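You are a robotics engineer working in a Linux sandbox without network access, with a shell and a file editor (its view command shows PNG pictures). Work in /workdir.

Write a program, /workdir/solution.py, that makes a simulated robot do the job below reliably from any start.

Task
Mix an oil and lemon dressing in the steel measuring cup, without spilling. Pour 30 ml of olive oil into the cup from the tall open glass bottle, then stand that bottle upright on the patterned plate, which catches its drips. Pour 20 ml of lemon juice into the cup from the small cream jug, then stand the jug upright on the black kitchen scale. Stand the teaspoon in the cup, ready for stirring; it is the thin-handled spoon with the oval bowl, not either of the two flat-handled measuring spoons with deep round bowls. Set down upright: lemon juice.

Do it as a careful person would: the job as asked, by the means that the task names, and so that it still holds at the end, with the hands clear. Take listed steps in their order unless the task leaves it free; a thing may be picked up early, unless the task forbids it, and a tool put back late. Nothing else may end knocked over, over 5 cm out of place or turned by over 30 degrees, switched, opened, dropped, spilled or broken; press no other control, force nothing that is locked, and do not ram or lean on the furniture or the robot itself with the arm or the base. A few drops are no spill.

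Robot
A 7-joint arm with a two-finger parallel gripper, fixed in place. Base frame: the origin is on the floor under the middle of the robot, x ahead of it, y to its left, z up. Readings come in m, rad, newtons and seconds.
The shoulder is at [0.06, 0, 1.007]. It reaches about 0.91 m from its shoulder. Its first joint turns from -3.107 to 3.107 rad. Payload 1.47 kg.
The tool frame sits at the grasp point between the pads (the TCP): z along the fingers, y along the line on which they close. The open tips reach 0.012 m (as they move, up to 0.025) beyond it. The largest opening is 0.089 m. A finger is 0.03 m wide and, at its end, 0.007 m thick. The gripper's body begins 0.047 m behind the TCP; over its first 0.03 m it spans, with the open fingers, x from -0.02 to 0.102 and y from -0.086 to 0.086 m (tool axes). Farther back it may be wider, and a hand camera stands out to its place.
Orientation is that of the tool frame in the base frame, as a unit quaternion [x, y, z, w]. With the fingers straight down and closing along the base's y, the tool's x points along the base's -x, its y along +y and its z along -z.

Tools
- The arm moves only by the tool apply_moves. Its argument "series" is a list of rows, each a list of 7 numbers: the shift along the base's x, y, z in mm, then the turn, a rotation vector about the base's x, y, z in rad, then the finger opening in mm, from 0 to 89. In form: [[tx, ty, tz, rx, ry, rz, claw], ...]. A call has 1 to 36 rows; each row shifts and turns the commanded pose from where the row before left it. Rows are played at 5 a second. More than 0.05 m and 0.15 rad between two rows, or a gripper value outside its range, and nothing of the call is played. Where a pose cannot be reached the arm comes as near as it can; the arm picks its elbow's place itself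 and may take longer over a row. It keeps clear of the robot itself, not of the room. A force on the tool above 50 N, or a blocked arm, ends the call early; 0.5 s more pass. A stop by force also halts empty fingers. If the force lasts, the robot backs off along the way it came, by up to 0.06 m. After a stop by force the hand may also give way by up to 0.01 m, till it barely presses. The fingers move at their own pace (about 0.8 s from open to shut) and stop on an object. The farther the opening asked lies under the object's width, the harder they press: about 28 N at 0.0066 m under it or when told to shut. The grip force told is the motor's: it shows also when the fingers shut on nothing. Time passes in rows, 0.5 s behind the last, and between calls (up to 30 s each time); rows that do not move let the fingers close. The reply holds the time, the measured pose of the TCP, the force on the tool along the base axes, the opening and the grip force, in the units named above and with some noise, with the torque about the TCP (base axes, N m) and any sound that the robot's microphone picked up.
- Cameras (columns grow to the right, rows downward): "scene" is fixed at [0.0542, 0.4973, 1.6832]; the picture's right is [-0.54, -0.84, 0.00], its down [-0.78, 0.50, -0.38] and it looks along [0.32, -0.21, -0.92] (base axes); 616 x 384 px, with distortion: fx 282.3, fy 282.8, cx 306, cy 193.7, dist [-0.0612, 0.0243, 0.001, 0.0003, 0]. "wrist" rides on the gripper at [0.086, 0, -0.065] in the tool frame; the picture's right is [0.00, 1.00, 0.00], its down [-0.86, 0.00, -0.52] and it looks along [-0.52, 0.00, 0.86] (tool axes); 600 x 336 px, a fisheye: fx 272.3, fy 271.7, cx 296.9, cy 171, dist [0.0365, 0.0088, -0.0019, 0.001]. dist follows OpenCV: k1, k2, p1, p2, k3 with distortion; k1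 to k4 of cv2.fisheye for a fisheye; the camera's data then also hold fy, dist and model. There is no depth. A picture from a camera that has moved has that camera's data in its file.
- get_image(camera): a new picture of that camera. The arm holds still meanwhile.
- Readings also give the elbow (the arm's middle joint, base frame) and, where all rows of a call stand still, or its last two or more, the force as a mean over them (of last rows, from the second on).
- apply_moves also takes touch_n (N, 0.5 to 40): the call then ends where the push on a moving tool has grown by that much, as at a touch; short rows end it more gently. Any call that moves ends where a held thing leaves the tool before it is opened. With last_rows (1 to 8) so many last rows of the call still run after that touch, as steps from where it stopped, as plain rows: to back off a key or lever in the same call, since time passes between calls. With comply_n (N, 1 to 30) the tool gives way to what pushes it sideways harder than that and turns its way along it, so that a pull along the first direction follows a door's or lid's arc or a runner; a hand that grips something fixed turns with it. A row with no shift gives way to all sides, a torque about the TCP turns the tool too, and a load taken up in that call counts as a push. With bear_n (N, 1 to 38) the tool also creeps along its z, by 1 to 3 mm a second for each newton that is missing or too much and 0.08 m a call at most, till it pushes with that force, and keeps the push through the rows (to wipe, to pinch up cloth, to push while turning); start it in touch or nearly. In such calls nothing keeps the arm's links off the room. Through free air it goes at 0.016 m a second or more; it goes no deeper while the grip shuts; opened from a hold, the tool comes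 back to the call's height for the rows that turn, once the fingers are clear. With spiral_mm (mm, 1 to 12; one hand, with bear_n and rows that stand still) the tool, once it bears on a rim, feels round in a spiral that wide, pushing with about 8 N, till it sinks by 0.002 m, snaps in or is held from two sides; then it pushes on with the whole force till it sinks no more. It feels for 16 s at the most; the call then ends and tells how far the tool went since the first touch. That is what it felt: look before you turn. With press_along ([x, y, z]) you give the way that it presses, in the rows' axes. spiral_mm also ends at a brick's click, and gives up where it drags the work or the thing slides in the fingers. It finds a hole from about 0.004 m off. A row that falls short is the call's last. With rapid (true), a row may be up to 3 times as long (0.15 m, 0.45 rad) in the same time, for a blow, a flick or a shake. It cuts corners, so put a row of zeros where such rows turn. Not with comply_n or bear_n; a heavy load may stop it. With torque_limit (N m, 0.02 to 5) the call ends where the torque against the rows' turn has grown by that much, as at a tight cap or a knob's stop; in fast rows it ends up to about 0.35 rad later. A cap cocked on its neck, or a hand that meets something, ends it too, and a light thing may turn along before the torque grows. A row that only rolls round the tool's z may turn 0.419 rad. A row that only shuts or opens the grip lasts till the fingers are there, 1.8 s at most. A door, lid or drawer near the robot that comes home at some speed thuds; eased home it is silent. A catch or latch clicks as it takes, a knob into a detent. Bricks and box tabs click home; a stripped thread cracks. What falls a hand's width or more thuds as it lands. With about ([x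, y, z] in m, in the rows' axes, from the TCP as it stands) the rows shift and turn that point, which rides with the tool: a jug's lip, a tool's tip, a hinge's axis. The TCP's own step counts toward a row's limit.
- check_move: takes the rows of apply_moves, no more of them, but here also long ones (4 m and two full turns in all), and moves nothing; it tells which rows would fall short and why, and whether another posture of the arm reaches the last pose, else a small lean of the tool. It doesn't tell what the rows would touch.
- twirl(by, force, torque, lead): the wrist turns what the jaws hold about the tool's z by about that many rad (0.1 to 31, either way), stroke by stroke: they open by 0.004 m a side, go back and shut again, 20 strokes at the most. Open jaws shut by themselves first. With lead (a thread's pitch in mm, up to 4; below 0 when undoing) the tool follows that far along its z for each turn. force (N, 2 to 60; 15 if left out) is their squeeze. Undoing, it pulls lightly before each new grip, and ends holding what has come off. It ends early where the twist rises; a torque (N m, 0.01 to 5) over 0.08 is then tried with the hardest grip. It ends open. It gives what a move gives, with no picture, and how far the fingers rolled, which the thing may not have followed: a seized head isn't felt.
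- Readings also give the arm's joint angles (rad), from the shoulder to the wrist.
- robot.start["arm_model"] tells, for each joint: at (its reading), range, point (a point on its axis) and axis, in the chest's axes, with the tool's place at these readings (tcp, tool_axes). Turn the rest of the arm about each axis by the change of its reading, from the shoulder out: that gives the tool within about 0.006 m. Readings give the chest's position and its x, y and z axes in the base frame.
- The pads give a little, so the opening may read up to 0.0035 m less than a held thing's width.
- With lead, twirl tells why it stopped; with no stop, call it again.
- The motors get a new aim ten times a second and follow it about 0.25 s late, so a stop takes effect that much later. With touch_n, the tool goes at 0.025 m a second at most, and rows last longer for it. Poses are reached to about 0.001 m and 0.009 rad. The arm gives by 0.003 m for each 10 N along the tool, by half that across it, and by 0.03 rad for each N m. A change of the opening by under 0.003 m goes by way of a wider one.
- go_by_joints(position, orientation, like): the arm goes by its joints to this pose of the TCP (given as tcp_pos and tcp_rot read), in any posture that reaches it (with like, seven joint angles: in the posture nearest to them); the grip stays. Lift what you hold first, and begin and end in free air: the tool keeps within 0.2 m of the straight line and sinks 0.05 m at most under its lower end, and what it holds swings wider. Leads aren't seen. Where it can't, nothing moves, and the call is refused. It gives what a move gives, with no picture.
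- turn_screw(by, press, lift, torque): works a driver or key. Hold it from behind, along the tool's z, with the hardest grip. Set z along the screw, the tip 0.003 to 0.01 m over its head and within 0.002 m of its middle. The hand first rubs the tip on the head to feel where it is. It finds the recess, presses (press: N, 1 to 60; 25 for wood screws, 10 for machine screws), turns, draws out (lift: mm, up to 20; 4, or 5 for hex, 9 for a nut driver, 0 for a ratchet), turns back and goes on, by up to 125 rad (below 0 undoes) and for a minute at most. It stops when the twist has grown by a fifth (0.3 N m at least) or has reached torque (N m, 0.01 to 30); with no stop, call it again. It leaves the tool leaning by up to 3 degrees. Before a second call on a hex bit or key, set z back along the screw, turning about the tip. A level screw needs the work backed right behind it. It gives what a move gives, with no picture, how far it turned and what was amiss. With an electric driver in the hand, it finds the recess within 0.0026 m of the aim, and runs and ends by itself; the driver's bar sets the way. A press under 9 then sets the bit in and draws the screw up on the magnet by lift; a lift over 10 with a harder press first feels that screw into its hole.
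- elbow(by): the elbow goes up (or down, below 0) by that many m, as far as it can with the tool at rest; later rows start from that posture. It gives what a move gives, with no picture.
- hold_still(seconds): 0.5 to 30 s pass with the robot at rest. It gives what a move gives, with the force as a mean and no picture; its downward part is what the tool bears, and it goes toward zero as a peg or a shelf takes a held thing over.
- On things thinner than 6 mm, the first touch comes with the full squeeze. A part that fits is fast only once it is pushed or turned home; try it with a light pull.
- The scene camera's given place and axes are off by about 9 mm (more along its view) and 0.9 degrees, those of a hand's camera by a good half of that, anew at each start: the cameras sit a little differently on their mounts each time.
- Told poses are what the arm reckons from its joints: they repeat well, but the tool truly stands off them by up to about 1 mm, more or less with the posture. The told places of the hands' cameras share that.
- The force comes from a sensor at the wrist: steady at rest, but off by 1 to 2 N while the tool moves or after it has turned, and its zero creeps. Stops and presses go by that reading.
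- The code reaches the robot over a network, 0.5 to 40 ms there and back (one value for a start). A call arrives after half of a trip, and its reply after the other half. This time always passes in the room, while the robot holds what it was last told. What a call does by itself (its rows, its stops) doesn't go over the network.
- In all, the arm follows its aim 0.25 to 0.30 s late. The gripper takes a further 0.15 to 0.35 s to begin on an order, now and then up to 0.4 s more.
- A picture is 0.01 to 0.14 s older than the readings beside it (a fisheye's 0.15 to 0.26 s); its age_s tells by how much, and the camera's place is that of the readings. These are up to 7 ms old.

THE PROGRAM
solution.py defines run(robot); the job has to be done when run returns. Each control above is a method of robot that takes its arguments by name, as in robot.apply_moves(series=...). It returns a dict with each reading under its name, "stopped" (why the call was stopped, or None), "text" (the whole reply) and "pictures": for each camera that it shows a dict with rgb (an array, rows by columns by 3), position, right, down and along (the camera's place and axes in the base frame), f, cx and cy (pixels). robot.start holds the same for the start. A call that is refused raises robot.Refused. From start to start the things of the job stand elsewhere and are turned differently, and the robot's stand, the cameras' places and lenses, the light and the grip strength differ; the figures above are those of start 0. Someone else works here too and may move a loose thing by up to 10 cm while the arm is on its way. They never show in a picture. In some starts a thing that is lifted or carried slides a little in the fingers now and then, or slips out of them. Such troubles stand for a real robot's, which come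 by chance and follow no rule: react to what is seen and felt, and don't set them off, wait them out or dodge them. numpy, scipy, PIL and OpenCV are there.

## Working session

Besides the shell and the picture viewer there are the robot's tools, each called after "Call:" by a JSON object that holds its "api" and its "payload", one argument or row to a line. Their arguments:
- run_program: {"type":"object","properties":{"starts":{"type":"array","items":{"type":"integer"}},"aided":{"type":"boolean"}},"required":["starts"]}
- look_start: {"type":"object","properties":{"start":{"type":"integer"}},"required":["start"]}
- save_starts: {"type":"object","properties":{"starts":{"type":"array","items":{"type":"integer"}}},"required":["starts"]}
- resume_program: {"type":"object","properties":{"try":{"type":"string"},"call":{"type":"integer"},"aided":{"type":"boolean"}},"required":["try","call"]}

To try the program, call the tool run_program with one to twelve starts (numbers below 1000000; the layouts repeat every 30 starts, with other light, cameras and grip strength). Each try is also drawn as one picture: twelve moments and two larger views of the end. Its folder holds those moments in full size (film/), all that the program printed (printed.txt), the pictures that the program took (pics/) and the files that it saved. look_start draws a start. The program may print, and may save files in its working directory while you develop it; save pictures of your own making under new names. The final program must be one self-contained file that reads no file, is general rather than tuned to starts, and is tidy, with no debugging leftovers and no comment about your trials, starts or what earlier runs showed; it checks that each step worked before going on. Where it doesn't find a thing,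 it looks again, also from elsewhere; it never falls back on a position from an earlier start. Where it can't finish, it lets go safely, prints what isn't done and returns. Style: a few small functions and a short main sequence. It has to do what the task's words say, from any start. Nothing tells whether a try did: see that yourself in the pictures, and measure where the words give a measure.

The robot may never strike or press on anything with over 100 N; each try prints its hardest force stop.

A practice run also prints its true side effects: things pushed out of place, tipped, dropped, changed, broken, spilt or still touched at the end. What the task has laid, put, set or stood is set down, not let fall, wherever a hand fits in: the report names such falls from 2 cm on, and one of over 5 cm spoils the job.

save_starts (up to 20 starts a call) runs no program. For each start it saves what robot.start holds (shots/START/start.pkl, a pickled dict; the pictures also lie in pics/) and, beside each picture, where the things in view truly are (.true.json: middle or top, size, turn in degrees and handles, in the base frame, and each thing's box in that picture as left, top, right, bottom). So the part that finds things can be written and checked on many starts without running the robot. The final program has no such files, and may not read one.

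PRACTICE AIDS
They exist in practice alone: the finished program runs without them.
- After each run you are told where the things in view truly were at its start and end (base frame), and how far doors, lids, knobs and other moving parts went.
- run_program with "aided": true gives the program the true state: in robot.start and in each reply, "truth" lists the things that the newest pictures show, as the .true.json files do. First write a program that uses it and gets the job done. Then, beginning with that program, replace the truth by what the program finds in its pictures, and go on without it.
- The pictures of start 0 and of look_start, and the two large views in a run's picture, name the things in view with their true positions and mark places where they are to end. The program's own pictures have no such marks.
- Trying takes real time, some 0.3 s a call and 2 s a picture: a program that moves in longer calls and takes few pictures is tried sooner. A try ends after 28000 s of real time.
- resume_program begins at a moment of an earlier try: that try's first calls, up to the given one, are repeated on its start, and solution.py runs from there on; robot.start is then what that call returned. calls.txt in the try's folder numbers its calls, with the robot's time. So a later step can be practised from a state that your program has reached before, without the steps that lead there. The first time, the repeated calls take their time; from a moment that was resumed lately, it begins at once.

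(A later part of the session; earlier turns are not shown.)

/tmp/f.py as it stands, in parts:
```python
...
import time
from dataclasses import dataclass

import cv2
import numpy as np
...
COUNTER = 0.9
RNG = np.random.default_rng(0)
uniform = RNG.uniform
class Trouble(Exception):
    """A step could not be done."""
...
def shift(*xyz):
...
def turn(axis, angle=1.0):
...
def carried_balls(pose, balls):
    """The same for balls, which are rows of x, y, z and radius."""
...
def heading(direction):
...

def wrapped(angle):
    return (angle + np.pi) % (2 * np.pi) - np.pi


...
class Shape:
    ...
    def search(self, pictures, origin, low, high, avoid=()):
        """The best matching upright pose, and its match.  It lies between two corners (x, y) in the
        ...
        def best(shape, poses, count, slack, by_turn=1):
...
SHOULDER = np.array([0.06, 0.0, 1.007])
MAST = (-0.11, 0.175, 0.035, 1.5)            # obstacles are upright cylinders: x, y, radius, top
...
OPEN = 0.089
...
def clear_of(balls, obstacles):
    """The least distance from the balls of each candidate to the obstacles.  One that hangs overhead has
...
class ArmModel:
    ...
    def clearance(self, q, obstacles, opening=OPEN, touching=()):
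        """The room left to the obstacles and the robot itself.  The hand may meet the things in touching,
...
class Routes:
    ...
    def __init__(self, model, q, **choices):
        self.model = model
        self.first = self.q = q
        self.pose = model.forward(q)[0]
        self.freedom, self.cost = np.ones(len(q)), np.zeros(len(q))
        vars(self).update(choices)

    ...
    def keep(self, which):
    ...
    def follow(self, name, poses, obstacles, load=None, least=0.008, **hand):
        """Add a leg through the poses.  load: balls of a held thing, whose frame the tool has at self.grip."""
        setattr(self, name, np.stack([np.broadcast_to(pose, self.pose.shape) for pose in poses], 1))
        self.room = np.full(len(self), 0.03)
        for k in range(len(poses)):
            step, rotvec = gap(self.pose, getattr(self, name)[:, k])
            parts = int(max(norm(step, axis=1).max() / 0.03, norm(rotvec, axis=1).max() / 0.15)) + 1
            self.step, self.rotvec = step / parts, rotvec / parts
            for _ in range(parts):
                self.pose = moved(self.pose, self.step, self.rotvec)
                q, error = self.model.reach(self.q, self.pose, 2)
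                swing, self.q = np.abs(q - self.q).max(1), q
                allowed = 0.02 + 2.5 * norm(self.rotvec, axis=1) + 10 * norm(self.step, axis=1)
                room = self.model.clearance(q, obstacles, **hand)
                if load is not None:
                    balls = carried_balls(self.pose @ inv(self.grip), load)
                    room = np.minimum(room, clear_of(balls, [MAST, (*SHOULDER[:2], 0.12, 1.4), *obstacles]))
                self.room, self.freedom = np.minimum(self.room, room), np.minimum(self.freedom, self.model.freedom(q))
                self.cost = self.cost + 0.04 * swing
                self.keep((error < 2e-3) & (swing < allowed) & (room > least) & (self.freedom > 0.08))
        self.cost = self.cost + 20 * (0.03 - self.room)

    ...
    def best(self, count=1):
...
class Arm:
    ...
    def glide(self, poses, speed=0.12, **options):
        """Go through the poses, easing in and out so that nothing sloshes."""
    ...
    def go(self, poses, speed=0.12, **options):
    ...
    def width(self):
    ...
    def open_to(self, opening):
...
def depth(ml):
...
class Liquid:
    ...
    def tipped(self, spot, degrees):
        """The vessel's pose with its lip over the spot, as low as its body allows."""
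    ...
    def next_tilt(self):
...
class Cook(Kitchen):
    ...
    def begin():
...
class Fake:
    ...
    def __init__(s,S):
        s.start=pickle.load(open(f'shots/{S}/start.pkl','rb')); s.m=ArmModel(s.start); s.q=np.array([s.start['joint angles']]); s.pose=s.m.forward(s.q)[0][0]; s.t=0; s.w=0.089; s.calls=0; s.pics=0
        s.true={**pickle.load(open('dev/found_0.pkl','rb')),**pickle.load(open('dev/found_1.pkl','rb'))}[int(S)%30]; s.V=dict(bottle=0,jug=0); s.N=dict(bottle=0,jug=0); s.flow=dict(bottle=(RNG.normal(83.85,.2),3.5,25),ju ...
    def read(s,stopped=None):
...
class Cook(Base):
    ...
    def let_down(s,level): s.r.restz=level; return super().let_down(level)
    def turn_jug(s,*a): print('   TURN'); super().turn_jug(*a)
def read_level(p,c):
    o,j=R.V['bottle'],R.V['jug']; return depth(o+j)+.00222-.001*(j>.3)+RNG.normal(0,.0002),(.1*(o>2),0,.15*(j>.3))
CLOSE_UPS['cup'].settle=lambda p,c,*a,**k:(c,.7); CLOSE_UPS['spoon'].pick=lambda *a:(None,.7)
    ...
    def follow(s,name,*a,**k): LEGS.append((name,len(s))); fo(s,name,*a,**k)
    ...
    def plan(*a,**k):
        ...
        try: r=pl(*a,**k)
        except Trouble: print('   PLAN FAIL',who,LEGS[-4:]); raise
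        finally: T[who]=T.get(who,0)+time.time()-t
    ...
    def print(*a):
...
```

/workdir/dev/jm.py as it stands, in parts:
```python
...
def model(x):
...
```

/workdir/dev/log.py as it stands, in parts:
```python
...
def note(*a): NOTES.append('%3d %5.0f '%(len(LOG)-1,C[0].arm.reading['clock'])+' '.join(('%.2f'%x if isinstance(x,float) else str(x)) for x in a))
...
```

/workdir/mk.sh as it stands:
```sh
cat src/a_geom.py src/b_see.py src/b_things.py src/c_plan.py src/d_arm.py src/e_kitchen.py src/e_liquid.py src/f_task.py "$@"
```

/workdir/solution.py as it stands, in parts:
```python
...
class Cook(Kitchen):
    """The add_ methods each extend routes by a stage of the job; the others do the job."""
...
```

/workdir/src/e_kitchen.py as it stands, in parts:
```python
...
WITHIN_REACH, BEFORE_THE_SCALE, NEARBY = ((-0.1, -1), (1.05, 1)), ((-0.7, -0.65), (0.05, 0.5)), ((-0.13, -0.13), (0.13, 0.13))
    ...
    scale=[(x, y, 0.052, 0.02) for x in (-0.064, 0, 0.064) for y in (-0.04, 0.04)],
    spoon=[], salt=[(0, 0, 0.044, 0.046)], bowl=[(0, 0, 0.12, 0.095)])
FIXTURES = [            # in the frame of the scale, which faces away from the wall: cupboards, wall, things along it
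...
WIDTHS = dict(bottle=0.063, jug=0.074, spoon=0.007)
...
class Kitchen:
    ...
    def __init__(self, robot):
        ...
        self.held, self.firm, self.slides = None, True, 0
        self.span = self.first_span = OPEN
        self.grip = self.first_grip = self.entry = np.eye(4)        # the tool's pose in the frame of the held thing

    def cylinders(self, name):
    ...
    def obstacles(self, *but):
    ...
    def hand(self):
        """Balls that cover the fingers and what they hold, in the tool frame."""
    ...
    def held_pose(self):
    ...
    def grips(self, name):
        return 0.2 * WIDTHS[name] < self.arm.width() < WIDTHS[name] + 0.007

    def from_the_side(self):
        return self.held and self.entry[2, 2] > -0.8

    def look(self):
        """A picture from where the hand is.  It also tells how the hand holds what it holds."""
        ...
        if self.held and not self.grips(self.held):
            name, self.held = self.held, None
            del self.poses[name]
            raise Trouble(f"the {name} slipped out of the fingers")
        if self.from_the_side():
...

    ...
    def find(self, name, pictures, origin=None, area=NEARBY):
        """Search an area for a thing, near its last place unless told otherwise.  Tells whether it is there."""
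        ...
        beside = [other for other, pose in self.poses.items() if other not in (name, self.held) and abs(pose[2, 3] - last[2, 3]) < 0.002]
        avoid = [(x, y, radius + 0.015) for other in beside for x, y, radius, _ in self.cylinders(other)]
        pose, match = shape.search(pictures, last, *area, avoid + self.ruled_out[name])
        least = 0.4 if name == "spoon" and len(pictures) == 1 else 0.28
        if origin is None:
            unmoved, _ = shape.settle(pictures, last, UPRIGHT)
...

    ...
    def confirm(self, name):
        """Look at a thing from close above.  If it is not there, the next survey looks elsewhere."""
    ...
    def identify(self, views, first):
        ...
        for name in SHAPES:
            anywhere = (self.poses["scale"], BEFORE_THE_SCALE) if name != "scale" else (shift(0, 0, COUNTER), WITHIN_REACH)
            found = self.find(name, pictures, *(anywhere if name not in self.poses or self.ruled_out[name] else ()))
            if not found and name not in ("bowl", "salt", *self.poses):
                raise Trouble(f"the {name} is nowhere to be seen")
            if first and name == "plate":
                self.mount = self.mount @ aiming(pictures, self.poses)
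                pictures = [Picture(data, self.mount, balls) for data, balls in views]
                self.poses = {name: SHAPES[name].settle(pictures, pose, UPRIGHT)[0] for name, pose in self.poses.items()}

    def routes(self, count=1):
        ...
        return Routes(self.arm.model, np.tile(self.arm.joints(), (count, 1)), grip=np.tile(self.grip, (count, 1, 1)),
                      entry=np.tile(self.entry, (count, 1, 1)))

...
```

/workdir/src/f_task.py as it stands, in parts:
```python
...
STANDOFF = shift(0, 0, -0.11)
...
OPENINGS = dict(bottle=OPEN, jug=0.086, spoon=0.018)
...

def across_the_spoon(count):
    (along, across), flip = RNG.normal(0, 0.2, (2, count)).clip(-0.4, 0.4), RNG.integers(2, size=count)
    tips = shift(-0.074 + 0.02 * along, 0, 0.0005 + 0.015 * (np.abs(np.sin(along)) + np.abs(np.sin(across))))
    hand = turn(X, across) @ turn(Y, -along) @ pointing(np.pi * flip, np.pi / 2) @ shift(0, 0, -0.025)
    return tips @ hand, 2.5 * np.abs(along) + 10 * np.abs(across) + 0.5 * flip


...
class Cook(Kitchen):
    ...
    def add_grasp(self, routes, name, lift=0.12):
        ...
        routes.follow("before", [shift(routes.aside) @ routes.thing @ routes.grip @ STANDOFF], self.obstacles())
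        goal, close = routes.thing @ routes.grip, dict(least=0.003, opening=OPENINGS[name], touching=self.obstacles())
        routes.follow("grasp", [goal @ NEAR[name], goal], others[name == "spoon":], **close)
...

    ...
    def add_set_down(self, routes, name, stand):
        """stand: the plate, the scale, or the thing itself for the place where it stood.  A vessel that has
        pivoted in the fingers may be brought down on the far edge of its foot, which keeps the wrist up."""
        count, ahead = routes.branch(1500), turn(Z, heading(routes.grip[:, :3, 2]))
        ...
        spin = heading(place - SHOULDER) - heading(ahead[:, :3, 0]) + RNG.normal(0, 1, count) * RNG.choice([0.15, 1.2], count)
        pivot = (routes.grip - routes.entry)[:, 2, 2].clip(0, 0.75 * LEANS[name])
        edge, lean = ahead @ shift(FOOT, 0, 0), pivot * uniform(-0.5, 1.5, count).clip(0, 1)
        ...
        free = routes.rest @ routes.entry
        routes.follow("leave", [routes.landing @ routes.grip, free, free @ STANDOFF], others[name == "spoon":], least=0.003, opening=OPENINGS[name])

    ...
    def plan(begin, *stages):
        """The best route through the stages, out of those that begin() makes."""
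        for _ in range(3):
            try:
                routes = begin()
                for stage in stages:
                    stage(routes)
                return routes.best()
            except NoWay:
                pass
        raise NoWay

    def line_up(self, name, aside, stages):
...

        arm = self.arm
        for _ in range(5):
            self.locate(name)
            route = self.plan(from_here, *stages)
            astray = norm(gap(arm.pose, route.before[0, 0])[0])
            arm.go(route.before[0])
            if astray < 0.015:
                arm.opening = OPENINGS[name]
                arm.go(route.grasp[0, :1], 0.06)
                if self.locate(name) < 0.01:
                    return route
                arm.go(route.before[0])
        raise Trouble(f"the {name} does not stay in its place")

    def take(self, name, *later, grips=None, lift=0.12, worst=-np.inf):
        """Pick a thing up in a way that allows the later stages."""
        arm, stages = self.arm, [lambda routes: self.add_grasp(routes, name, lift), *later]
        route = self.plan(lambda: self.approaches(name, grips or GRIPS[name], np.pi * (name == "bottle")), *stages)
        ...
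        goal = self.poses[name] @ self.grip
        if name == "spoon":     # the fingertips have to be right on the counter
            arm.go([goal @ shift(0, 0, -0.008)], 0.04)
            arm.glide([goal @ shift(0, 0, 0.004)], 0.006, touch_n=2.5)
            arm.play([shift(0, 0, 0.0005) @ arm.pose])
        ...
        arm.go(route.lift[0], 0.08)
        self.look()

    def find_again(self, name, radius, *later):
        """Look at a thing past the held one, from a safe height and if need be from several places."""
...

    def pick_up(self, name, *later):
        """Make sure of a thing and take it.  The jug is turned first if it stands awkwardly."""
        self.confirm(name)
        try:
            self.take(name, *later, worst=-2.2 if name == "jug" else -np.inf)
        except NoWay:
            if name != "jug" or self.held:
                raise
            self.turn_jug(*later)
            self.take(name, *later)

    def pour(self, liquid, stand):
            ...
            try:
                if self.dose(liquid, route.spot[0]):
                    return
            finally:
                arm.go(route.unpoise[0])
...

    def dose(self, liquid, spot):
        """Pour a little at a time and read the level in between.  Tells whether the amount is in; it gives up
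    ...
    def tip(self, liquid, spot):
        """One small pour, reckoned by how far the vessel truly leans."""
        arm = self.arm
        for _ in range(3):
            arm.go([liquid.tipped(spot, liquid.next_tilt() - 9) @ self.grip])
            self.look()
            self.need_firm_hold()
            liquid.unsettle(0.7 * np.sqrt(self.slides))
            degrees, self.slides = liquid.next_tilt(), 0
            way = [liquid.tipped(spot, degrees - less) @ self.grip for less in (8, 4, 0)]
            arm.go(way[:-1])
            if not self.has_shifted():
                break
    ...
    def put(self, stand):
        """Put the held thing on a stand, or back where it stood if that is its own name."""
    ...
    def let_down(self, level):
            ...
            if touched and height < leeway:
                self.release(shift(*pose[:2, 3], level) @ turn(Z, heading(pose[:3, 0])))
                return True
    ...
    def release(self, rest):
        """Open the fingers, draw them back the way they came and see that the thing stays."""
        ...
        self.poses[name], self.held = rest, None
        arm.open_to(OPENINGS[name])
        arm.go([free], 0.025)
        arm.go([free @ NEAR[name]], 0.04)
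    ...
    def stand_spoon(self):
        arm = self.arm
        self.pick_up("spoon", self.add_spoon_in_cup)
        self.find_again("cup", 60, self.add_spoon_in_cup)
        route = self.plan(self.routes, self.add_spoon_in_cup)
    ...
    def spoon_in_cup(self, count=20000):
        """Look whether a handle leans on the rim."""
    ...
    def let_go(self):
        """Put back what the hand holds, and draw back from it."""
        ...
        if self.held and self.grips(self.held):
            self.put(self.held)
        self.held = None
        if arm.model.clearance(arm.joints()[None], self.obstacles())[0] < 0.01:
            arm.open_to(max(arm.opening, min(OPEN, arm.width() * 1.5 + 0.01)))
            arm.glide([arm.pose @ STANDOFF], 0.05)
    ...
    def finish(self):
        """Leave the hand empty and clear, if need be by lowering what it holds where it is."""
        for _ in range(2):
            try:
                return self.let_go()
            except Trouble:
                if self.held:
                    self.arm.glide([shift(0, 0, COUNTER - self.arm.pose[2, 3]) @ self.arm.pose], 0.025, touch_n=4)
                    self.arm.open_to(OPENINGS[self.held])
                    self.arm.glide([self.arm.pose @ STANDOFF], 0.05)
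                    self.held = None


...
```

```bash
cd /workdir && rm -rf src_old5 && cp -r src src_old5 && cat > /tmp/ed.py <<'EOF'
def sub(f,a,b,n=1):
    s=open(f).read(); assert s.count(a)==n,(a,s.count(a)); open(f,'w').write(s.replace(a,b))
k='src/e_kitchen.py'; t='src/f_task.py'
sub(k,'''    spoon=[], salt=''','''    spoon=[], home=[], salt=''')
sub(k,'''        self.span = self.first_span = OPEN
''','''        self.gape = self.span = self.first_span = OPEN              # the fingers' opening around a thing, and on it
''')
sub(k,'''< self.arm.width() < WIDTHS[name] + 0.007''','''< self.arm.width() < self.gape - 0.004''')
sub(k,'''    def from_the_side(self):''','''    def lose(self):
        """The held thing is out of the fingers.  If it has to be looked for, then under the hand."""
        name, pose, self.held = self.held, self.held_pose(), None
        self.poses[name] = upright(pose, COUNTER)
        return name

    def from_the_side(self):''')
sub(k,'''            name, self.held = self.held, None
            del self.poses[name]
            raise Trouble(f"the {name} slipped out of the fingers")''','''            raise Trouble(f"the {self.lose()} slipped out of the fingers")''')
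sub(k,'''        avoid = [(x, y, radius + 0.015) for other in beside for x, y, radius, _ in self.cylinders(other)]
        pose, match = shape.search(pictures, last, *area, avoid + self.ruled_out[name])
        least = 0.4 if name == "spoon" and len(pictures) == 1 else 0.28
''','''        margin, least = (0, dict(spoon=0.4, cup=0.38).get(name, 0.28)) if len(pictures) == 1 else (0.015, 0.28)
        avoid = [(x, y, radius + margin) for other in beside for x, y, radius, _ in self.cylinders(other)]
        pose, match = shape.search(pictures, last, *area, avoid + self.ruled_out[name])
''')
sub(k,'''            anywhere = (self.poses["scale"], BEFORE_THE_SCALE) if name != "scale" else (shift(0, 0, COUNTER), WITHIN_REACH)
            found = self.find(name, pictures, *(anywhere if name not in self.poses or self.ruled_out[name] else ()))
            if not found and name not in ("bowl", "salt", *self.poses):
                raise Trouble(f"the {name} is nowhere to be seen")
''','''            anywhere = (self.poses["scale"], BEFORE_THE_SCALE) if name != "scale" else (shift(0, 0, COUNTER), WITHIN_REACH)
            if name not in self.poses or self.ruled_out[name]:
                self.find(name, pictures, *anywhere)
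            elif name != "spoon":       # that is better seen from close by
                self.find(name, pictures)
            if name not in ("bowl", "salt", *self.poses):
                raise Trouble(f"the {name} is nowhere to be seen")
''')
sub('src/a_geom.py','''def wrapped(angle):''','''def upright(pose, height):
    """The pose without its lean, at a height."""
    return shift(*pose[:2, 3], height) @ turn(Z, heading(pose[:3, 0]))


def wrapped(angle):''')
sub(t,'''def across_the_spoon(count):''','''def across_the_spoon(count, place=-0.074):''')
sub(t,'''shift(-0.074 + 0.02 * along''','''shift(place + 0.02 * along''')
sub(t,'''dict(least=0.003, opening=OPENINGS[name], touching''','''dict(least=0.003, opening=self.gape, touching''')
sub(t,'''        """stand: the plate, the scale, or the thing itself for the place where it stood.  A vessel that has
        pivoted in the fingers may be brought down on the far edge of its foot, which keeps the wrist up."""''','''        """stand: the plate, the scale, or the thing itself for the place where it stood.  A vessel that has
        pivoted in the fingers may be brought down on the far edge of its foot, which keeps the wrist up."""''')
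sub(t,'''        pivot = (routes.grip - routes.entry)''','''        if name == "spoon":
            spin[:] = heading(self.poses[stand][:3, 0])
        pivot = (routes.grip - routes.entry)''')
sub(t,'''others[name == "spoon":], least=0.003, opening=OPENINGS[name])''','''others[name == "spoon":], least=0.003, opening=self.gape)''')
sub(t,'''                arm.opening = OPENINGS[name]''','''                arm.opening = self.gape''')
sub(t,'''    def take(self, name, *later, grips=None, lift=0.12, worst=-np.inf):
        """Pick a thing up in a way that allows the later stages."""
''','''    def take(self, name, *later, grips=None, gape=None, lift=0.12, worst=-np.inf):
        """Pick a thing up in a way that allows the later stages."""
        self.gape = gape or OPENINGS[name]
''')
sub(t,'''    def pick_up(self, name, *later):
        """Make sure of a thing and take it.  The jug is turned first if it stands awkwardly."""
        self.confirm(name)
        try:
            self.take(name, *later, worst=-2.2 if name == "jug" else -np.inf)
        except NoWay:
            if name != "jug" or self.held:
                raise
            self.turn_jug(*later)
            self.take(name, *later)
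''','''    def move_spoon(self):
        """Take the spoon by its bowl, back to where it lay at first."""
        self.take("spoon", lambda routes: self.add_set_down(routes, "spoon", "home"), grips=partial(across_the_spoon, place=0.003), gape=0.042)
        self.put("home")

    def pick_up(self, name, *later):
        """Make sure of a thing and take it.  The jug or the spoon is moved first if the hand can't well get at it."""
        remedy = partial(self.turn_jug, *later) if name == "jug" else self.move_spoon if "home" in self.poses else None
        self.confirm(name)
        try:
            self.take(name, *later, worst=-2.2 if remedy else -np.inf)
        except NoWay:
            if self.held or not remedy:
                raise
            remedy()
            self.take(name, *later)
''')
sub('src/a_geom.py','''from dataclasses import dataclass
''','''from dataclasses import dataclass
from functools import partial
''')
sub(t,'''                if self.dose(liquid, route.spot[0]):
                    return
            finally:''','''                with suppress(NoWay):
                    if self.dose(liquid, route.spot[0]):
                        return
            finally:''')
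sub('src/a_geom.py','''from dataclasses import dataclass
''','''from contextlib import suppress
from dataclasses import dataclass
''')
sub(t,'''        for _ in range(3):
            try:
                routes = begin()
                for stage in stages:
                    stage(routes)
                return routes.best()
            except NoWay:
                pass
''','''        for _ in range(3):
            with suppress(NoWay):
                routes = begin()
                for stage in stages:
                    stage(routes)
                return routes.best()
''')
sub(t,'''        """One small pour, reckoned by how far the vessel truly leans."""
        arm = self.arm
        for _ in range(3):
            arm.go([liquid.tipped(spot, liquid.next_tilt() - 9) @ self.grip])
''','''        """One small pour, reckoned by how far the vessel truly leans."""
        def tilting(*short):
            routes, degrees = self.routes(), liquid.next_tilt()
            poses = [liquid.tipped(spot, degrees - less) @ self.grip for less in short]
            routes.follow("tilt", poses, self.obstacles(), least=0, opening=arm.width())
            return poses

        arm = self.arm
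        for _ in range(3):
            arm.go(tilting(9))
''')
sub(t,'''            degrees, self.slides = liquid.next_tilt(), 0
            way = [liquid.tipped(spot, degrees - less) @ self.grip for less in (8, 4, 0)]
''','''            way, self.slides = tilting(8, 4, 0), 0
''')
sub(t,'''self.release(shift(*pose[:2, 3], level) @ turn(Z, heading(pose[:3, 0])))''','''self.release(upright(pose, level))''')
sub(t,'''        arm.open_to(OPENINGS[name])
        arm.go([free], 0.025)''','''        arm.open_to(self.gape)
        arm.go([free], 0.025)''')
sub(t,'''        self.pick_up("spoon", self.add_spoon_in_cup)
''','''        if self.ruled_out["spoon"] and self.spoon_in_cup():
            return
        self.pick_up("spoon", self.add_spoon_in_cup)
        self.poses.setdefault("home", self.poses["spoon"])
''')
sub(t,'''        self.look()
        self.held = None
        arm.open_to(0.03)''','''        self.look()
        self.lose()
        arm.open_to(0.03)''')
sub(t,'''            self.put(self.held)
        self.held = None
''','''            self.put(self.held)
        elif self.held:
            self.lose()
''')
sub(t,'''        for _ in range(2):
            try:
                return self.let_go()
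            except Trouble:
                if self.held:
                    self.arm.glide([shift(0, 0, COUNTER - self.arm.pose[2, 3]) @ self.arm.pose], 0.025, touch_n=4)
                    self.arm.open_to(OPENINGS[self.held])
                    self.arm.glide([self.arm.pose @ STANDOFF], 0.05)
                    self.held = None
''','''        arm = self.arm
        for _ in range(2):
            try:
                return self.let_go()
            except Trouble:
                if self.held:
                    pose = self.held_pose()
                    arm.glide([upright(pose, pose[2, 3]) @ self.grip], 0.06)
                    arm.glide([upright(pose, COUNTER - 0.01) @ self.grip], 0.025, touch_n=4)
                    self.lose()
                    arm.open_to(self.gape)
                    arm.glide([arm.pose @ STANDOFF], 0.05)
''')
f='dev/fake.py'
sub(f,'jug=(RNG.normal(68.3,.7),.4,3.3)','jug=(RNG.normal(67,.7),.9,3.25)')
sub(f,'depth(o+j)+.00222-.001*(j>.3)','depth(o+j)+.0027-.0009*(j>.3)')
sub(f,"    def turn_jug(s,*a)","""    def stand_spoon(s):
        if os.environ.get('MOVE') and 'home' not in s.poses:
            s.poses['home']=s.poses['spoon']; s.poses['spoon']=s.poses['cup']@turn(Z,uniform(-3,3))@shift(uniform(.045,.06),uniform(.03,.07),0)@turn(Z,np.pi/2)
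        super().stand_spoon()
    def move_spoon(s): print('   MOVE'); super().move_spoon()
    def turn_jug(s,*a)""")
EOF
python3 /tmp/ed.py && sh mk.sh dev/fake.py > /tmp/f.py && (MOVE=1 SLIDE=.15 OMP_NUM_THREADS=1 python3 /tmp/f.py 0 1 2 3 4 6 26 > /tmp/o1 2>&1 &  SLIDE=.3 OMP_NUM_THREADS=1 python3 /tmp/f.py 7 8 9 10 11 12 27 > /tmp/o2 2>&1; wait); cat /tmp/o1 /tmp/o2 | cut -c1-250
```

```text
    release jug pivot 12 lean 8
   PLAN FAIL pick_up/take [('before', 2503), ('grasp', 2053), ('before', 2457), ('grasp', 2050)]
   MOVE
END 0 robot 290 s, 149 calls, 58 pics, cpu 49 28.8 19.8 3 4 248/57 204/59
    release bottle pivot 4 lean 0
   PLAN FAIL take/line_up [('lift', 1), ('before', 1), ('grasp', 1), ('lift', 1)]
   TURN
    release jug pivot 18 lean 0
   PLAN FAIL pick_up/take [('before', 2562), ('grasp', 1677), ('before', 2617), ('grasp', 1672)]
   MOVE
   PLAN FAIL move_spoon/take [('before', 2605), ('grasp', 1506), ('before', 2670), ('grasp', 1572)]
attempt/stand_spoon/stand_spoon/pick_up/move_spoon/move_spoon/take/plan/plan Trouble: the arm has no clear way.
   RESURVEY
   PLAN FAIL pick_up/take [('before', 2626), ('grasp', 1679), ('before', 2589), ('grasp', 1635)]
   MOVE
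   PLAN FAIL move_spoon/take [('before', 2572), ('grasp', 1529), ('before', 2585), ('grasp', 1565)]
attempt/stand_spoon/stand_spoon/pick_up/move_spoon/move_spoon/take/plan/plan Trouble: the arm has no clear way.
   RESURVEY
   PLAN FAIL pick_up/take [('before', 2578), ('grasp', 1620), ('before', 2601), ('grasp', 1664)]
   MOVE
   PLAN FAIL move_spoon/take [('before', 2665), ('grasp', 1608), ('before', 2581), ('grasp', 1551)]
attempt/stand_spoon/stand_spoon/pick_up/move_spoon/move_spoon/take/plan/plan Trouble: the arm has no clear way.
   RESURVEY
   PLAN FAIL pick_up/take [('before', 2612), ('grasp', 1653), ('before', 2599), ('grasp', 1683)]
   MOVE
   PLAN FAIL move_spoon/take [('before', 2606), ('grasp', 1569), ('before', 2544), ('grasp', 1508)]
attempt/stand_spoon/stand_spoon/pick_up/move_spoon/move_spoon/take/plan/plan Trouble: the arm has no clear way.
   RESURVEY
   PLAN FAIL pick_up/take [('before', 2604), ('grasp', 1651), ('before', 2597), ('grasp', 1699)]
   MOVE
   PLAN FAIL move_spoon/take [('before', 2632), ('grasp', 1571), ('before', 2585), ('grasp', 1550)]
attempt/stand_spoon/stand_spoon/pick_up/move_spoon/move_spoon/take/plan/plan Trouble: the arm has no clear way.
   RESURVEY
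   PLAN FAIL pick_up/take [('before', 2622), ('grasp', 1712), ('before', 2620), ('grasp', 1704)]
   MOVE
   PLAN FAIL move_spoon/take [('before', 2574), ('grasp', 1499), ('before', 2648), ('grasp', 1548)]
attempt/stand_spoon/stand_spoon/pick_up/move_spoon/move_spoon/take/plan/plan Trouble: the arm has no clear way.
Not done: stand the teaspoon in the cup.
END 1 robot 387 s, 224 calls, 107 pics, cpu 74 29.0 18.6 4 5 267/60 220/55
   PLAN FAIL pick_up/take [('lift', 702), ('to_cup', 1500), ('poise', 617), ('pour', 217)]
   TURN
    release jug pivot 5 lean 0
   PLAN FAIL pick_up/take [('before', 2619), ('grasp', 1699), ('before', 2609), ('grasp', 1685)]
   MOVE
   PLAN FAIL move_spoon/take [('before', 2527), ('grasp', 1755), ('before', 2594), ('grasp', 1821)]
attempt/stand_spoon/stand_spoon/pick_up/move_spoon/move_spoon/take/plan/plan Trouble: the arm has no clear way.
   RESURVEY
   PLAN FAIL pick_up/take [('before', 2612), ('grasp', 1741), ('before', 2606), ('grasp', 1762)]
   MOVE
   PLAN FAIL move_spoon/take [('before', 2516), ('grasp', 1780), ('before', 2571), ('grasp', 1830)]
attempt/stand_spoon/stand_spoon/pick_up/move_spoon/move_spoon/take/plan/plan Trouble: the arm has no clear way.
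   RESURVEY
   PLAN FAIL pick_up/take [('before', 2569), ('grasp', 1676), ('before', 2628), ('grasp', 1720)]
   MOVE
   PLAN FAIL move_spoon/take [('before', 2608), ('grasp', 1813), ('before', 2488), ('grasp', 1786)]
attempt/stand_spoon/stand_spoon/pick_up/move_spoon/move_spoon/take/plan/plan Trouble: the arm has no clear way.
   RESURVEY
   PLAN FAIL pick_up/take [('before', 2580), ('grasp', 1719), ('before', 2574), ('grasp', 1653)]
   MOVE
   PLAN FAIL move_spoon/take [('before', 2533), ('grasp', 1791), ('before', 2538), ('grasp', 1806)]
attempt/stand_spoon/stand_spoon/pick_up/move_spoon/move_spoon/take/plan/plan Trouble: the arm has no clear way.
   RESURVEY
   PLAN FAIL pick_up/take [('before', 2543), ('grasp', 1682), ('before', 2585), ('grasp', 1680)]
   MOVE
   PLAN FAIL move_spoon/take [('before', 2592), ('grasp', 1813), ('before', 2628), ('grasp', 1844)]
attempt/stand_spoon/stand_spoon/pick_up/move_spoon/move_spoon/take/plan/plan Trouble: the arm has no clear way.
   RESURVEY
   PLAN FAIL pick_up/take [('before', 2547), ('grasp', 1671), ('before', 2606), ('grasp', 1742)]
   MOVE
   PLAN FAIL move_spoon/take [('before', 2526), ('grasp', 1774), ('before', 2569), ('grasp', 1856)]
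attempt/stand_spoon/stand_spoon/pick_up/move_spoon/move_spoon/take/plan/plan Trouble: the arm has no clear way.
Not done: stand the teaspoon in the cup.
END 2 robot 381 s, 212 calls, 106 pics, cpu 80 29.4 19.1 5 4 245/56 204/60
   PLAN FAIL pour/dose [('unpoise', 147), ('to_rest', 1500), ('leave', 306), ('look', 1)]
    pick_up/take free 0.40 cost 2.53
    release jug pivot 7 lean 0
   PLAN FAIL pick_up/take [('before', 2403), ('grasp', 1798), ('before', 2325), ('grasp', 1712)]
   MOVE
   PLAN FAIL take/line_up [('before', 1), ('grasp', 1), ('before', 1), ('grasp', 1)]
attempt/stand_spoon/stand_spoon/pick_up/move_spoon/move_spoon/take/line_up/plan/plan Trouble: the arm has no clear way.
   RESURVEY
   PLAN FAIL pick_up/take [('before', 2372), ('grasp', 1801), ('before', 2368), ('grasp', 1761)]
   MOVE
    move_spoon/take free 0.45 cost 2.85
   PLAN FAIL take/line_up [('before', 1), ('grasp', 1), ('before', 1), ('grasp', 1)]
attempt/stand_spoon/stand_spoon/pick_up/move_spoon/move_spoon/take/line_up/plan/plan Trouble: the arm has no clear way.
   RESURVEY
   PLAN FAIL pick_up/take [('before', 2423), ('grasp', 1820), ('before', 2438), ('grasp', 1833)]
   MOVE
    move_spoon/take free 0.68 cost 6.13
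END 3 robot 368 s, 190 calls, 81 pics, cpu 66 29.1 17.9 3 4 265/60 204/57
    release bottle pivot 3 lean 0
   PLAN FAIL pick_up/take [('leave', 144), ('before', 844), ('before', 800), ('before', 847)]
   TURN
    release jug pivot 6 lean 0
    pick_up/take free 0.41 cost 4.32
   MOVE
   PLAN FAIL move_spoon/take [('before', 2584), ('grasp', 1982), ('before', 2588), ('grasp', 2014)]
attempt/stand_spoon/stand_spoon/pick_up/move_spoon/move_spoon/take/plan/plan Trouble: the arm has no clear way.
   RESURVEY
   PLAN FAIL pick_up/take [('before', 2590), ('grasp', 2004), ('before', 2559), ('grasp', 1942)]
   MOVE
   PLAN FAIL move_spoon/take [('before', 2559), ('grasp', 1979), ('before', 2580), ('grasp', 1949)]
attempt/stand_spoon/stand_spoon/pick_up/move_spoon/move_spoon/take/plan/plan Trouble: the arm has no clear way.
   RESURVEY
   PLAN FAIL pick_up/take [('before', 2624), ('grasp', 2004), ('before', 2543), ('grasp', 1922)]
   MOVE
   PLAN FAIL move_spoon/take [('before', 2489), ('grasp', 1906), ('before', 2502), ('grasp', 1920)]
attempt/stand_spoon/stand_spoon/pick_up/move_spoon/move_spoon/take/plan/plan Trouble: the arm has no clear way.
   RESURVEY
    pick_up/take free 0.35 cost 7.20
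   MOVE
   PLAN FAIL move_spoon/take [('before', 2494), ('grasp', 1927), ('before', 2575), ('grasp', 1990)]
attempt/stand_spoon/stand_spoon/pick_up/move_spoon/move_spoon/take/plan/plan Trouble: the arm has no clear way.
   RESURVEY
    pick_up/take free 0.34 cost 6.99
   MOVE
   PLAN FAIL move_spoon/take [('before', 2569), ('grasp', 1986), ('before', 2573), ('grasp', 2012)]
attempt/stand_spoon/stand_spoon/pick_up/move_spoon/move_spoon/take/plan/plan Trouble: the arm has no clear way.
   RESURVEY
   PLAN FAIL pick_up/take [('before', 2632), ('grasp', 2050), ('before', 2605), ('grasp', 2010)]
   MOVE
   PLAN FAIL move_spoon/take [('before', 2610), ('grasp', 2031), ('before', 2615), ('grasp', 2026)]
attempt/stand_spoon/stand_spoon/pick_up/move_spoon/move_spoon/take/plan/plan Trouble: the arm has no clear way.
Not done: stand the teaspoon in the cup.
END 4 robot 368 s, 210 calls, 104 pics, cpu 71 29.2 20.6 5 3 258/60 232/56
   PLAN FAIL pour/dose [('to_rest', 1500), ('leave', 880), ('look', 1), ('look', 3)]
    release jug pivot 11 lean 0
   PLAN FAIL pick_up/take [('before', 2567), ('grasp', 1903), ('before', 2544), ('grasp', 1909)]
   MOVE
   PLAN FAIL move_spoon/take [('before', 2514), ('grasp', 2089), ('before', 2492), ('grasp', 2073)]
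attempt/stand_spoon/stand_spoon/pick_up/move_spoon/move_spoon/take/plan/plan Trouble: the arm has no clear way.
   RESURVEY
   PLAN FAIL pick_up/take [('before', 2553), ('grasp', 1875), ('before', 2539), ('grasp', 1880)]
   MOVE
   PLAN FAIL move_spoon/take [('before', 2469), ('grasp', 2055), ('before', 2466), ('grasp', 2056)]
attempt/stand_spoon/stand_spoon/pick_up/move_spoon/move_spoon/take/plan/plan Trouble: the arm has no clear way.
   RESURVEY
   PLAN FAIL pick_up/take [('before', 2522), ('grasp', 1847), ('before', 2605), ('grasp', 1886)]
   MOVE
   PLAN FAIL move_spoon/take [('before', 2540), ('grasp', 2122), ('before', 2460), ('grasp', 2056)]
attempt/stand_spoon/stand_spoon/pick_up/move_spoon/move_spoon/take/plan/plan Trouble: the arm has no clear way.
   RESURVEY
   PLAN FAIL pick_up/take [('before', 2586), ('grasp', 1853), ('before', 2566), ('grasp', 1824)]
   MOVE
   PLAN FAIL move_spoon/take [('before', 2508), ('grasp', 2047), ('before', 2480), ('grasp', 2069)]
attempt/stand_spoon/stand_spoon/pick_up/move_spoon/move_spoon/take/plan/plan Trouble: the arm has no clear way.
   RESURVEY
   PLAN FAIL pick_up/take [('before', 2564), ('grasp', 1842), ('before', 2541), ('grasp', 1873)]
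   MOVE
   PLAN FAIL move_spoon/take [('before', 2524), ('grasp', 2102), ('before', 2478), ('grasp', 2104)]
attempt/stand_spoon/stand_spoon/pick_up/move_spoon/move_spoon/take/plan/plan Trouble: the arm has no clear way.
   RESURVEY
   PLAN FAIL pick_up/take [('before', 2543), ('grasp', 1827), ('before', 2546), ('grasp', 1842)]
   MOVE
   PLAN FAIL move_spoon/take [('before', 2472), ('grasp', 2063), ('before', 2462), ('grasp', 2072)]
attempt/stand_spoon/stand_spoon/pick_up/move_spoon/move_spoon/take/plan/plan Trouble: the arm has no clear way.
Not done: stand the teaspoon in the cup.
END 6 robot 354 s, 191 calls, 101 pics, cpu 73 28.6 19.0 5 3 255/53 204/54 217/52
    release jug pivot 6 lean 5
   PLAN FAIL pick_up/take [('before', 2359), ('grasp', 1961), ('before', 2369), ('grasp', 1931)]
   MOVE
    move_spoon/take free 0.30 cost 5.50
END 26 robot 317 s, 164 calls, 60 pics, cpu 45 28.8 17.2 5 3 247/54 210/59
{'pick_up/take': 9.8, 'take/line_up': 7.8, 'pour/find_again': 6.0, 'attempt/pour': 5.6, 'pour/dose': 0.4, 'set_down/find_again': 3.2, 'set_down/put': 2.2, 'move_spoon/take': 1.9, 'move_spoon/put': 1.6, 'stand_spoon/find_again': 2.0, 'stand_spoon/stan
    release bottle pivot 9 lean 1
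    release jug pivot 15 lean 1
END 7 robot 277 s, 136 calls, 54 pics, cpu 40 28.3 17.2 4 4 241/51 207/54
    release bottle pivot 7 lean 0
    pick_up/take free 0.30 cost 2.31
   PLAN FAIL set_down/find_again [('tilt', 1), ('look', 700), ('look', 700), ('look', 700)]
   PLAN FAIL set_down/find_again [('look', 700), ('look', 700), ('look', 700), ('look', 700)]
attempt/set_down/find_again/plan/plan Trouble: the arm has no clear way.
   PLAN FAIL let_go/put [('look', 700), ('to_rest', 1500), ('to_rest', 1500), ('to_rest', 1500)]
attempt/let_go/put/plan/plan Trouble: the arm has no clear way.
   PLAN FAIL let_go/put [('to_rest', 1500), ('to_rest', 1500), ('to_rest', 1500), ('to_rest', 1500)]
attempt/let_go/put/plan/plan Trouble: the arm has no clear way.
   PLAN FAIL let_go/put [('to_rest', 1500), ('to_rest', 1500), ('to_rest', 1500), ('to_rest', 1500)]
attempt/let_go/put/plan/plan Trouble: the arm has no clear way.
   PLAN FAIL let_go/put [('to_rest', 1500), ('to_rest', 1500), ('to_rest', 1500), ('to_rest', 1500)]
attempt/let_go/put/plan/plan Trouble: the arm has no clear way.
   PLAN FAIL let_go/put [('to_rest', 1500), ('to_rest', 1500), ('to_rest', 1500), ('to_rest', 1500)]
attempt/let_go/put/plan/plan Trouble: the arm has no clear way.
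   PLAN FAIL let_go/put [('to_rest', 1500), ('to_rest', 1500), ('to_rest', 1500), ('to_rest', 1500)]
Not done: stand the jug on the scale; stand the teaspoon in the cup.
END 8 robot 241 s, 117 calls, 44 pics, cpu 30 29.8 18.7 4 5 255/57 222/56
    release bottle pivot 5 lean 3
    pick_up/take free 0.20 cost 2.63
    release jug pivot 11 lean 4
END 9 robot 252 s, 126 calls, 50 pics, cpu 47 29.3 21.1 3 3 232/57 215/59
   PLAN FAIL pick_up/take [('lift', 2), ('to_cup', 1500), ('poise', 165), ('pour', 124)]
   TURN
    release jug pivot 12 lean 2
    pick_up/take free 0.38 cost 2.89
END 10 robot 313 s, 155 calls, 62 pics, cpu 55 29.2 19.5 4 5 263/55 226/59
    release bottle pivot 8 lean 4
    release jug pivot 7 lean 0
END 11 robot 283 s, 147 calls, 54 pics, cpu 48 28.7 18.2 4 4 240/55 219/54
    release jug pivot 11 lean 0
END 12 robot 298 s, 154 calls, 58 pics, cpu 45 30.0 17.5 5 5 249/59 205/57
    release bottle pivot 5 lean 0
   PLAN FAIL pick_up/take [('lift', 305), ('to_cup', 1500), ('poise', 612), ('pour', 148)]
   TURN
    release jug pivot 11 lean 0
END 27 robot 316 s, 161 calls, 60 pics, cpu 61 29.6 18.1 4 4 251/55 220/58
{'pick_up/take': 17.0, 'take/line_up': 8.9, 'pour/find_again': 6.9, 'attempt/pour': 6.2, 'pour/dose': 0.3, 'set_down/find_again': 3.9, 'set_down/put': 3.5, 'turn_jug/turn_jug': 3.8, 'turn_jug/take': 1.5, 'stand_spoon/find_again': 2.9, 'stand_spoon/st
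```

```bash
cd /workdir && sed "s|except Trouble: print('   PLAN FAIL',who,LEGS\[-4:\]); raise|except Trouble:\n            print('   PLAN FAIL',who,LEGS[-4:]); c=R.cook; q=R.q; m=R.m\n            if c.held: B=m.balls(q,.07); print(q,m.freedom(q),m.clearance(q,c.obstacles(),.07),[round(float(clear_of(B,[o])[0]),3) for o in c.obstacles()],clear_of(carried_balls(c.held_pose()[None],BALLS[c.held]),[MAST,(*SHOULDER[:2],.12,1.4),*c.obstacles()]),gap(c.entry,c.grip)[1]/DEG)\n            raise|" /tmp/f.py > /tmp/f2.py && SLIDE=.3 OMP_NUM_THREADS=1 python3 /tmp/f2.py 7 8 2>&1 | cut -c1-420 | head -12
```

```text
    release bottle pivot 9 lean 1
    release jug pivot 15 lean 1
END 7 robot 277 s, 136 calls, 54 pics, cpu 34 28.3 17.2 4 4 241/51 207/54
    release bottle pivot 7 lean 0
    pick_up/take free 0.30 cost 2.31
   PLAN FAIL set_down/find_again [('tilt', 1), ('look', 700), ('look', 700), ('look', 700)]
[[ 2.117  0.628 -2.436  2.349  0.862  2.386 -2.652]] [0.402] [-0.01] [0.107, 0.479, 0.668, 0.611, 0.59, 0.69, 0.448, 0.462, 0.507, 0.521, 0.566, 0.581, 0.331, 0.399, 0.103, 0.121, 0.417, 0.445] [0.042] [ 6.062 -5.148 -0.327]
   PLAN FAIL set_down/find_again [('look', 700), ('look', 700), ('look', 700), ('look', 700)]
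[[ 2.117  0.628 -2.436  2.349  0.862  2.386 -2.652]] [0.402] [-0.01] [0.107, 0.479, 0.668, 0.611, 0.59, 0.69, 0.448, 0.462, 0.507, 0.521, 0.566, 0.581, 0.331, 0.399, 0.103, 0.121, 0.417, 0.445] [0.042] [ 6.062 -5.148 -0.327]
attempt/set_down/find_again/plan/plan Trouble: the arm has no clear way.
   PLAN FAIL let_go/put [('look', 700), ('to_rest', 1500), ('to_rest', 1500), ('to_rest', 1500)]
[[ 2.117  0.628 -2.436  2.349  0.862  2.386 -2.652]] [0.402] [-0.01] [0.107, 0.479, 0.668, 0.611, 0.59, 0.69, 0.448, 0.462, 0.507, 0.521, 0.566, 0.581, 0.331, 0.399, 0.103, 0.121, 0.417, 0.445] [0.042] [ 6.062 -5.148 -0.327]
```

```bash
cd /workdir && cat > /tmp/ed.py <<'EOF'
def sub(f,a,b,n=1):
    s=open(f).read(); assert s.count(a)==n,(a,s.count(a)); open(f,'w').write(s.replace(a,b))
k='src/e_kitchen.py'; t='src/f_task.py'; p='src/c_plan.py'
sub(p,'''        self.model = model
        self.first = self.q = q
''','''        self.model, self.actual = model, False
        self.first = self.q = q
''')
sub(p,'''        """Add a leg through the poses.  load: balls of a held thing, whose frame the tool has at self.grip."""
        setattr(self, name, np.stack([np.broadcast_to(pose, self.pose.shape) for pose in poses], 1))
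        self.room = np.full(len(self), 0.03)
''','''        """Add a leg through the poses.  load: balls of a held thing, whose frame the tool has at self.grip.
        From where the arm actually is, the leg may lead out of a tight spot."""
        def margins():
            room, freedom = self.model.clearance(self.q, obstacles, **hand), self.model.freedom(self.q)
            if load is not None:
                balls = carried_balls(self.pose @ inv(self.grip), load)
                room = np.minimum(room, clear_of(balls, [MAST, (*SHOULDER[:2], 0.12, 1.4), *obstacles]))
            return room, freedom, np.minimum(room - least, 0.1 * (freedom - 0.08))

        setattr(self, name, np.stack([np.broadcast_to(pose, self.pose.shape) for pose in poses], 1))
        self.room, self.need = np.full(len(self), 0.03), np.zeros(len(self))
        if self.actual:
            self.need, self.actual = margins()[2] - 0.002, False
''')
sub(p,'''                room = self.model.clearance(q, obstacles, **hand)
                if load is not None:
                    balls = carried_balls(self.pose @ inv(self.grip), load)
                    room = np.minimum(room, clear_of(balls, [MAST, (*SHOULDER[:2], 0.12, 1.4), *obstacles]))
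                self.room, self.freedom = np.minimum(self.room, room), np.minimum(self.freedom, self.model.freedom(q))
                self.cost = self.cost + 0.04 * swing
                self.keep((error < 2e-3) & (swing < allowed) & (room > least) & (self.freedom > 0.08))
''','''                room, freedom, margin = margins()
                self.room, self.freedom = np.minimum(self.room, room), np.minimum(self.freedom, freedom)
                self.cost, self.need = self.cost + 0.04 * swing, np.maximum(self.need, margin - 0.002).clip(max=0)
                self.keep((error < 2e-3) & (swing < allowed) & (margin > self.need))
''')
sub(k,'''                      entry=np.tile(self.entry, (count, 1, 1)))''','''                      entry=np.tile(self.entry, (count, 1, 1)), actual=True)''')
sub(t,'''def across_the_spoon(count, place=-0.074):
    (along, across), flip = RNG.normal(0, 0.2, (2, count)).clip(-0.4, 0.4), RNG.integers(2, size=count)
    tips = shift(place + 0.02 * along, 0,''','''def across_the_spoon(count, place=-0.074, leeway=-0.034):
    (along, across), flip = RNG.normal(0, 0.2, (2, count)).clip(-0.4, 0.4), RNG.integers(2, size=count)
    aside = uniform(-1.5, 1, count).clip(0)
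    tips = shift(place + leeway * aside + 0.02 * along, 0,''')
sub(t,'''2.5 * np.abs(along) + 10 * np.abs(across) + 0.5 * flip''','''2.5 * np.abs(along) + 10 * np.abs(across) + 0.5 * flip + aside''')
sub(t,'''partial(across_the_spoon, place=0.003), gape=0.042)''','''partial(across_the_spoon, place=0, leeway=0.016), gape=0.04)''')
sub(t,'''        remedy = partial(self.turn_jug, *later) if name == "jug" else self.move_spoon if "home" in self.poses else None
        self.confirm(name)
        try:
            self.take(name, *later, worst=-2.2 if remedy else -np.inf)
        except NoWay:
            if self.held or not remedy:
                raise
            remedy()
            self.take(name, *later)
''','''        remedy = partial(self.turn_jug, *later) if name == "jug" else self.move_spoon if "home" in self.poses else None
        self.confirm(name)
        for step in [partial(self.take, name, *later, worst=-2.2), remedy] if remedy else []:
            try:
                step()
            except NoWay:
                if self.held:
                    raise
            if self.held:
                return
        self.take(name, *later)
''')
sub('dev/fake.py','uniform(.045,.06),uniform(.03,.07),0)','uniform(.045,.07),uniform(0,.1),0)')
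EOF
python3 /tmp/ed.py && sh mk.sh dev/fake.py > /tmp/f.py && (MOVE=1 SLIDE=.15 OMP_NUM_THREADS=1 python3 /tmp/f.py 0 1 2 3 4 6 26 > /tmp/o1 2>&1 &  SLIDE=.3 OMP_NUM_THREADS=1 python3 /tmp/f.py 7 8 9 10 11 12 27 8 8 > /tmp/o2 2>&1; wait); cat /tmp/o1 /tmp/o2 | grep -v "release\|RESURVEY" | cut -c1-130 | awk '!(/PLAN FAIL (pick_up|move_spoon)\/take/)' | uniq -c
```

```text
      1     pick_up/take free 0.49 cost 3.21
      1    MOVE
      1 END 0 robot 291 s, 149 calls, 58 pics, cpu 48 28.8 19.8 3 4 248/57 204/59
      1    MOVE
      1 END 1 robot 306 s, 159 calls, 60 pics, cpu 47 29.4 18.5 4 4 266/56 204/60
      1     pick_up/take free 0.11 cost 3.47
      1    TURN
      1 END 2 robot 293 s, 151 calls, 58 pics, cpu 48 30.3 17.9 4 3 244/60 224/59
      1     pick_up/take free 0.49 cost 2.60
      1 END 3 robot 246 s, 126 calls, 50 pics, cpu 42 28.9 18.8 2 4 247/51 217/59
      1    TURN
      1     pick_up/take free 0.54 cost 2.55
      1    PLAN FAIL take/line_up [('before', 1), ('grasp', 1), ('before', 1), ('grasp', 1)]
      1    MOVE
      1     move_spoon/take free 0.39 cost 2.87
      1 END 4 robot 318 s, 163 calls, 65 pics, cpu 68 30.3 18.4 3 4 253/59 219/61
      1     pick_up/take free 0.92 cost 6.99
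      1    MOVE
      1 END 6 robot 319 s, 151 calls, 60 pics, cpu 52 29.4 18.5 4 4 262/60 209/59
      1    MOVE
      1 END 26 robot 300 s, 148 calls, 58 pics, cpu 46 30.3 19.7 2 5 216/54 239/55
      1 {'pick_up/take': 10.5, 'take/line_up': 7.7, 'pour/find_again': 6.0, 'attempt/pour': 5.2, 'pour/dose': 0.2, 'set_down/find_again': 
      1 END 7 robot 277 s, 136 calls, 54 pics, cpu 35 28.3 17.2 4 4 241/51 207/54
      1    PLAN FAIL pour/dose [('to_rest', 1500), ('leave', 281), ('look', 1), ('look', 1)]
      1 END 8 robot 287 s, 138 calls, 55 pics, cpu 44 29.0 18.7 3 5 259/54 223/60
      1    TURN
      1 END 9 robot 328 s, 161 calls, 62 pics, cpu 48 30.1 17.6 5 4 261/53 218/56
      1    TURN
      1     pick_up/take free 0.37 cost 2.88
      1 END 10 robot 363 s, 171 calls, 64 pics, cpu 55 29.7 18.2 5 5 234/55 218/56
      1     pick_up/take free 0.37 cost 2.70
      1 END 11 robot 272 s, 138 calls, 54 pics, cpu 46 29.2 18.7 4 4 235/58 205/60
      1 END 12 robot 275 s, 142 calls, 54 pics, cpu 47 30.3 18.2 3 5 217/60 238/60
      1    TURN
      1 END 27 robot 336 s, 168 calls, 64 pics, cpu 52 30.7 20.6 6 4 208/55 224/56
      1     pick_up/take free 0.30 cost 2.31
      1 END 8 robot 256 s, 126 calls, 52 pics, cpu 39 30.5 18.0 4 3 265/58 192/58
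      1     pick_up/take free 0.32 cost 2.33
      1 END 8 robot 257 s, 129 calls, 52 pics, cpu 37 29.7 18.6 4 3 247/59 209/59
      1 {'pick_up/take': 8.5, 'take/line_up': 6.2, 'pour/find_again': 4.8, 'attempt/pour': 4.4, 'pour/dose': 0.3, 'set_down/find_again': 3
```

```bash
cd /workdir && cat > dev/e9.py <<'EOF'

ss0=Cook.stand_spoon
def stand_spoon(c):
    if 'home' not in c.poses and int(1e6*abs(c.mount[0,3]))%3==0:
        note('FORCED move_spoon'); c.confirm('spoon'); c.poses['home']=c.poses['spoon']; c.move_spoon()
    ss0(c)
Cook.stand_spoon=stand_spoon
EOF
sh mk.sh dev/log.py dev/e9.py > solution.py && python3 -c "import solution" && python3 -m pyflakes solution.py 2>/dev/null | head
```

```text
(no output)
```

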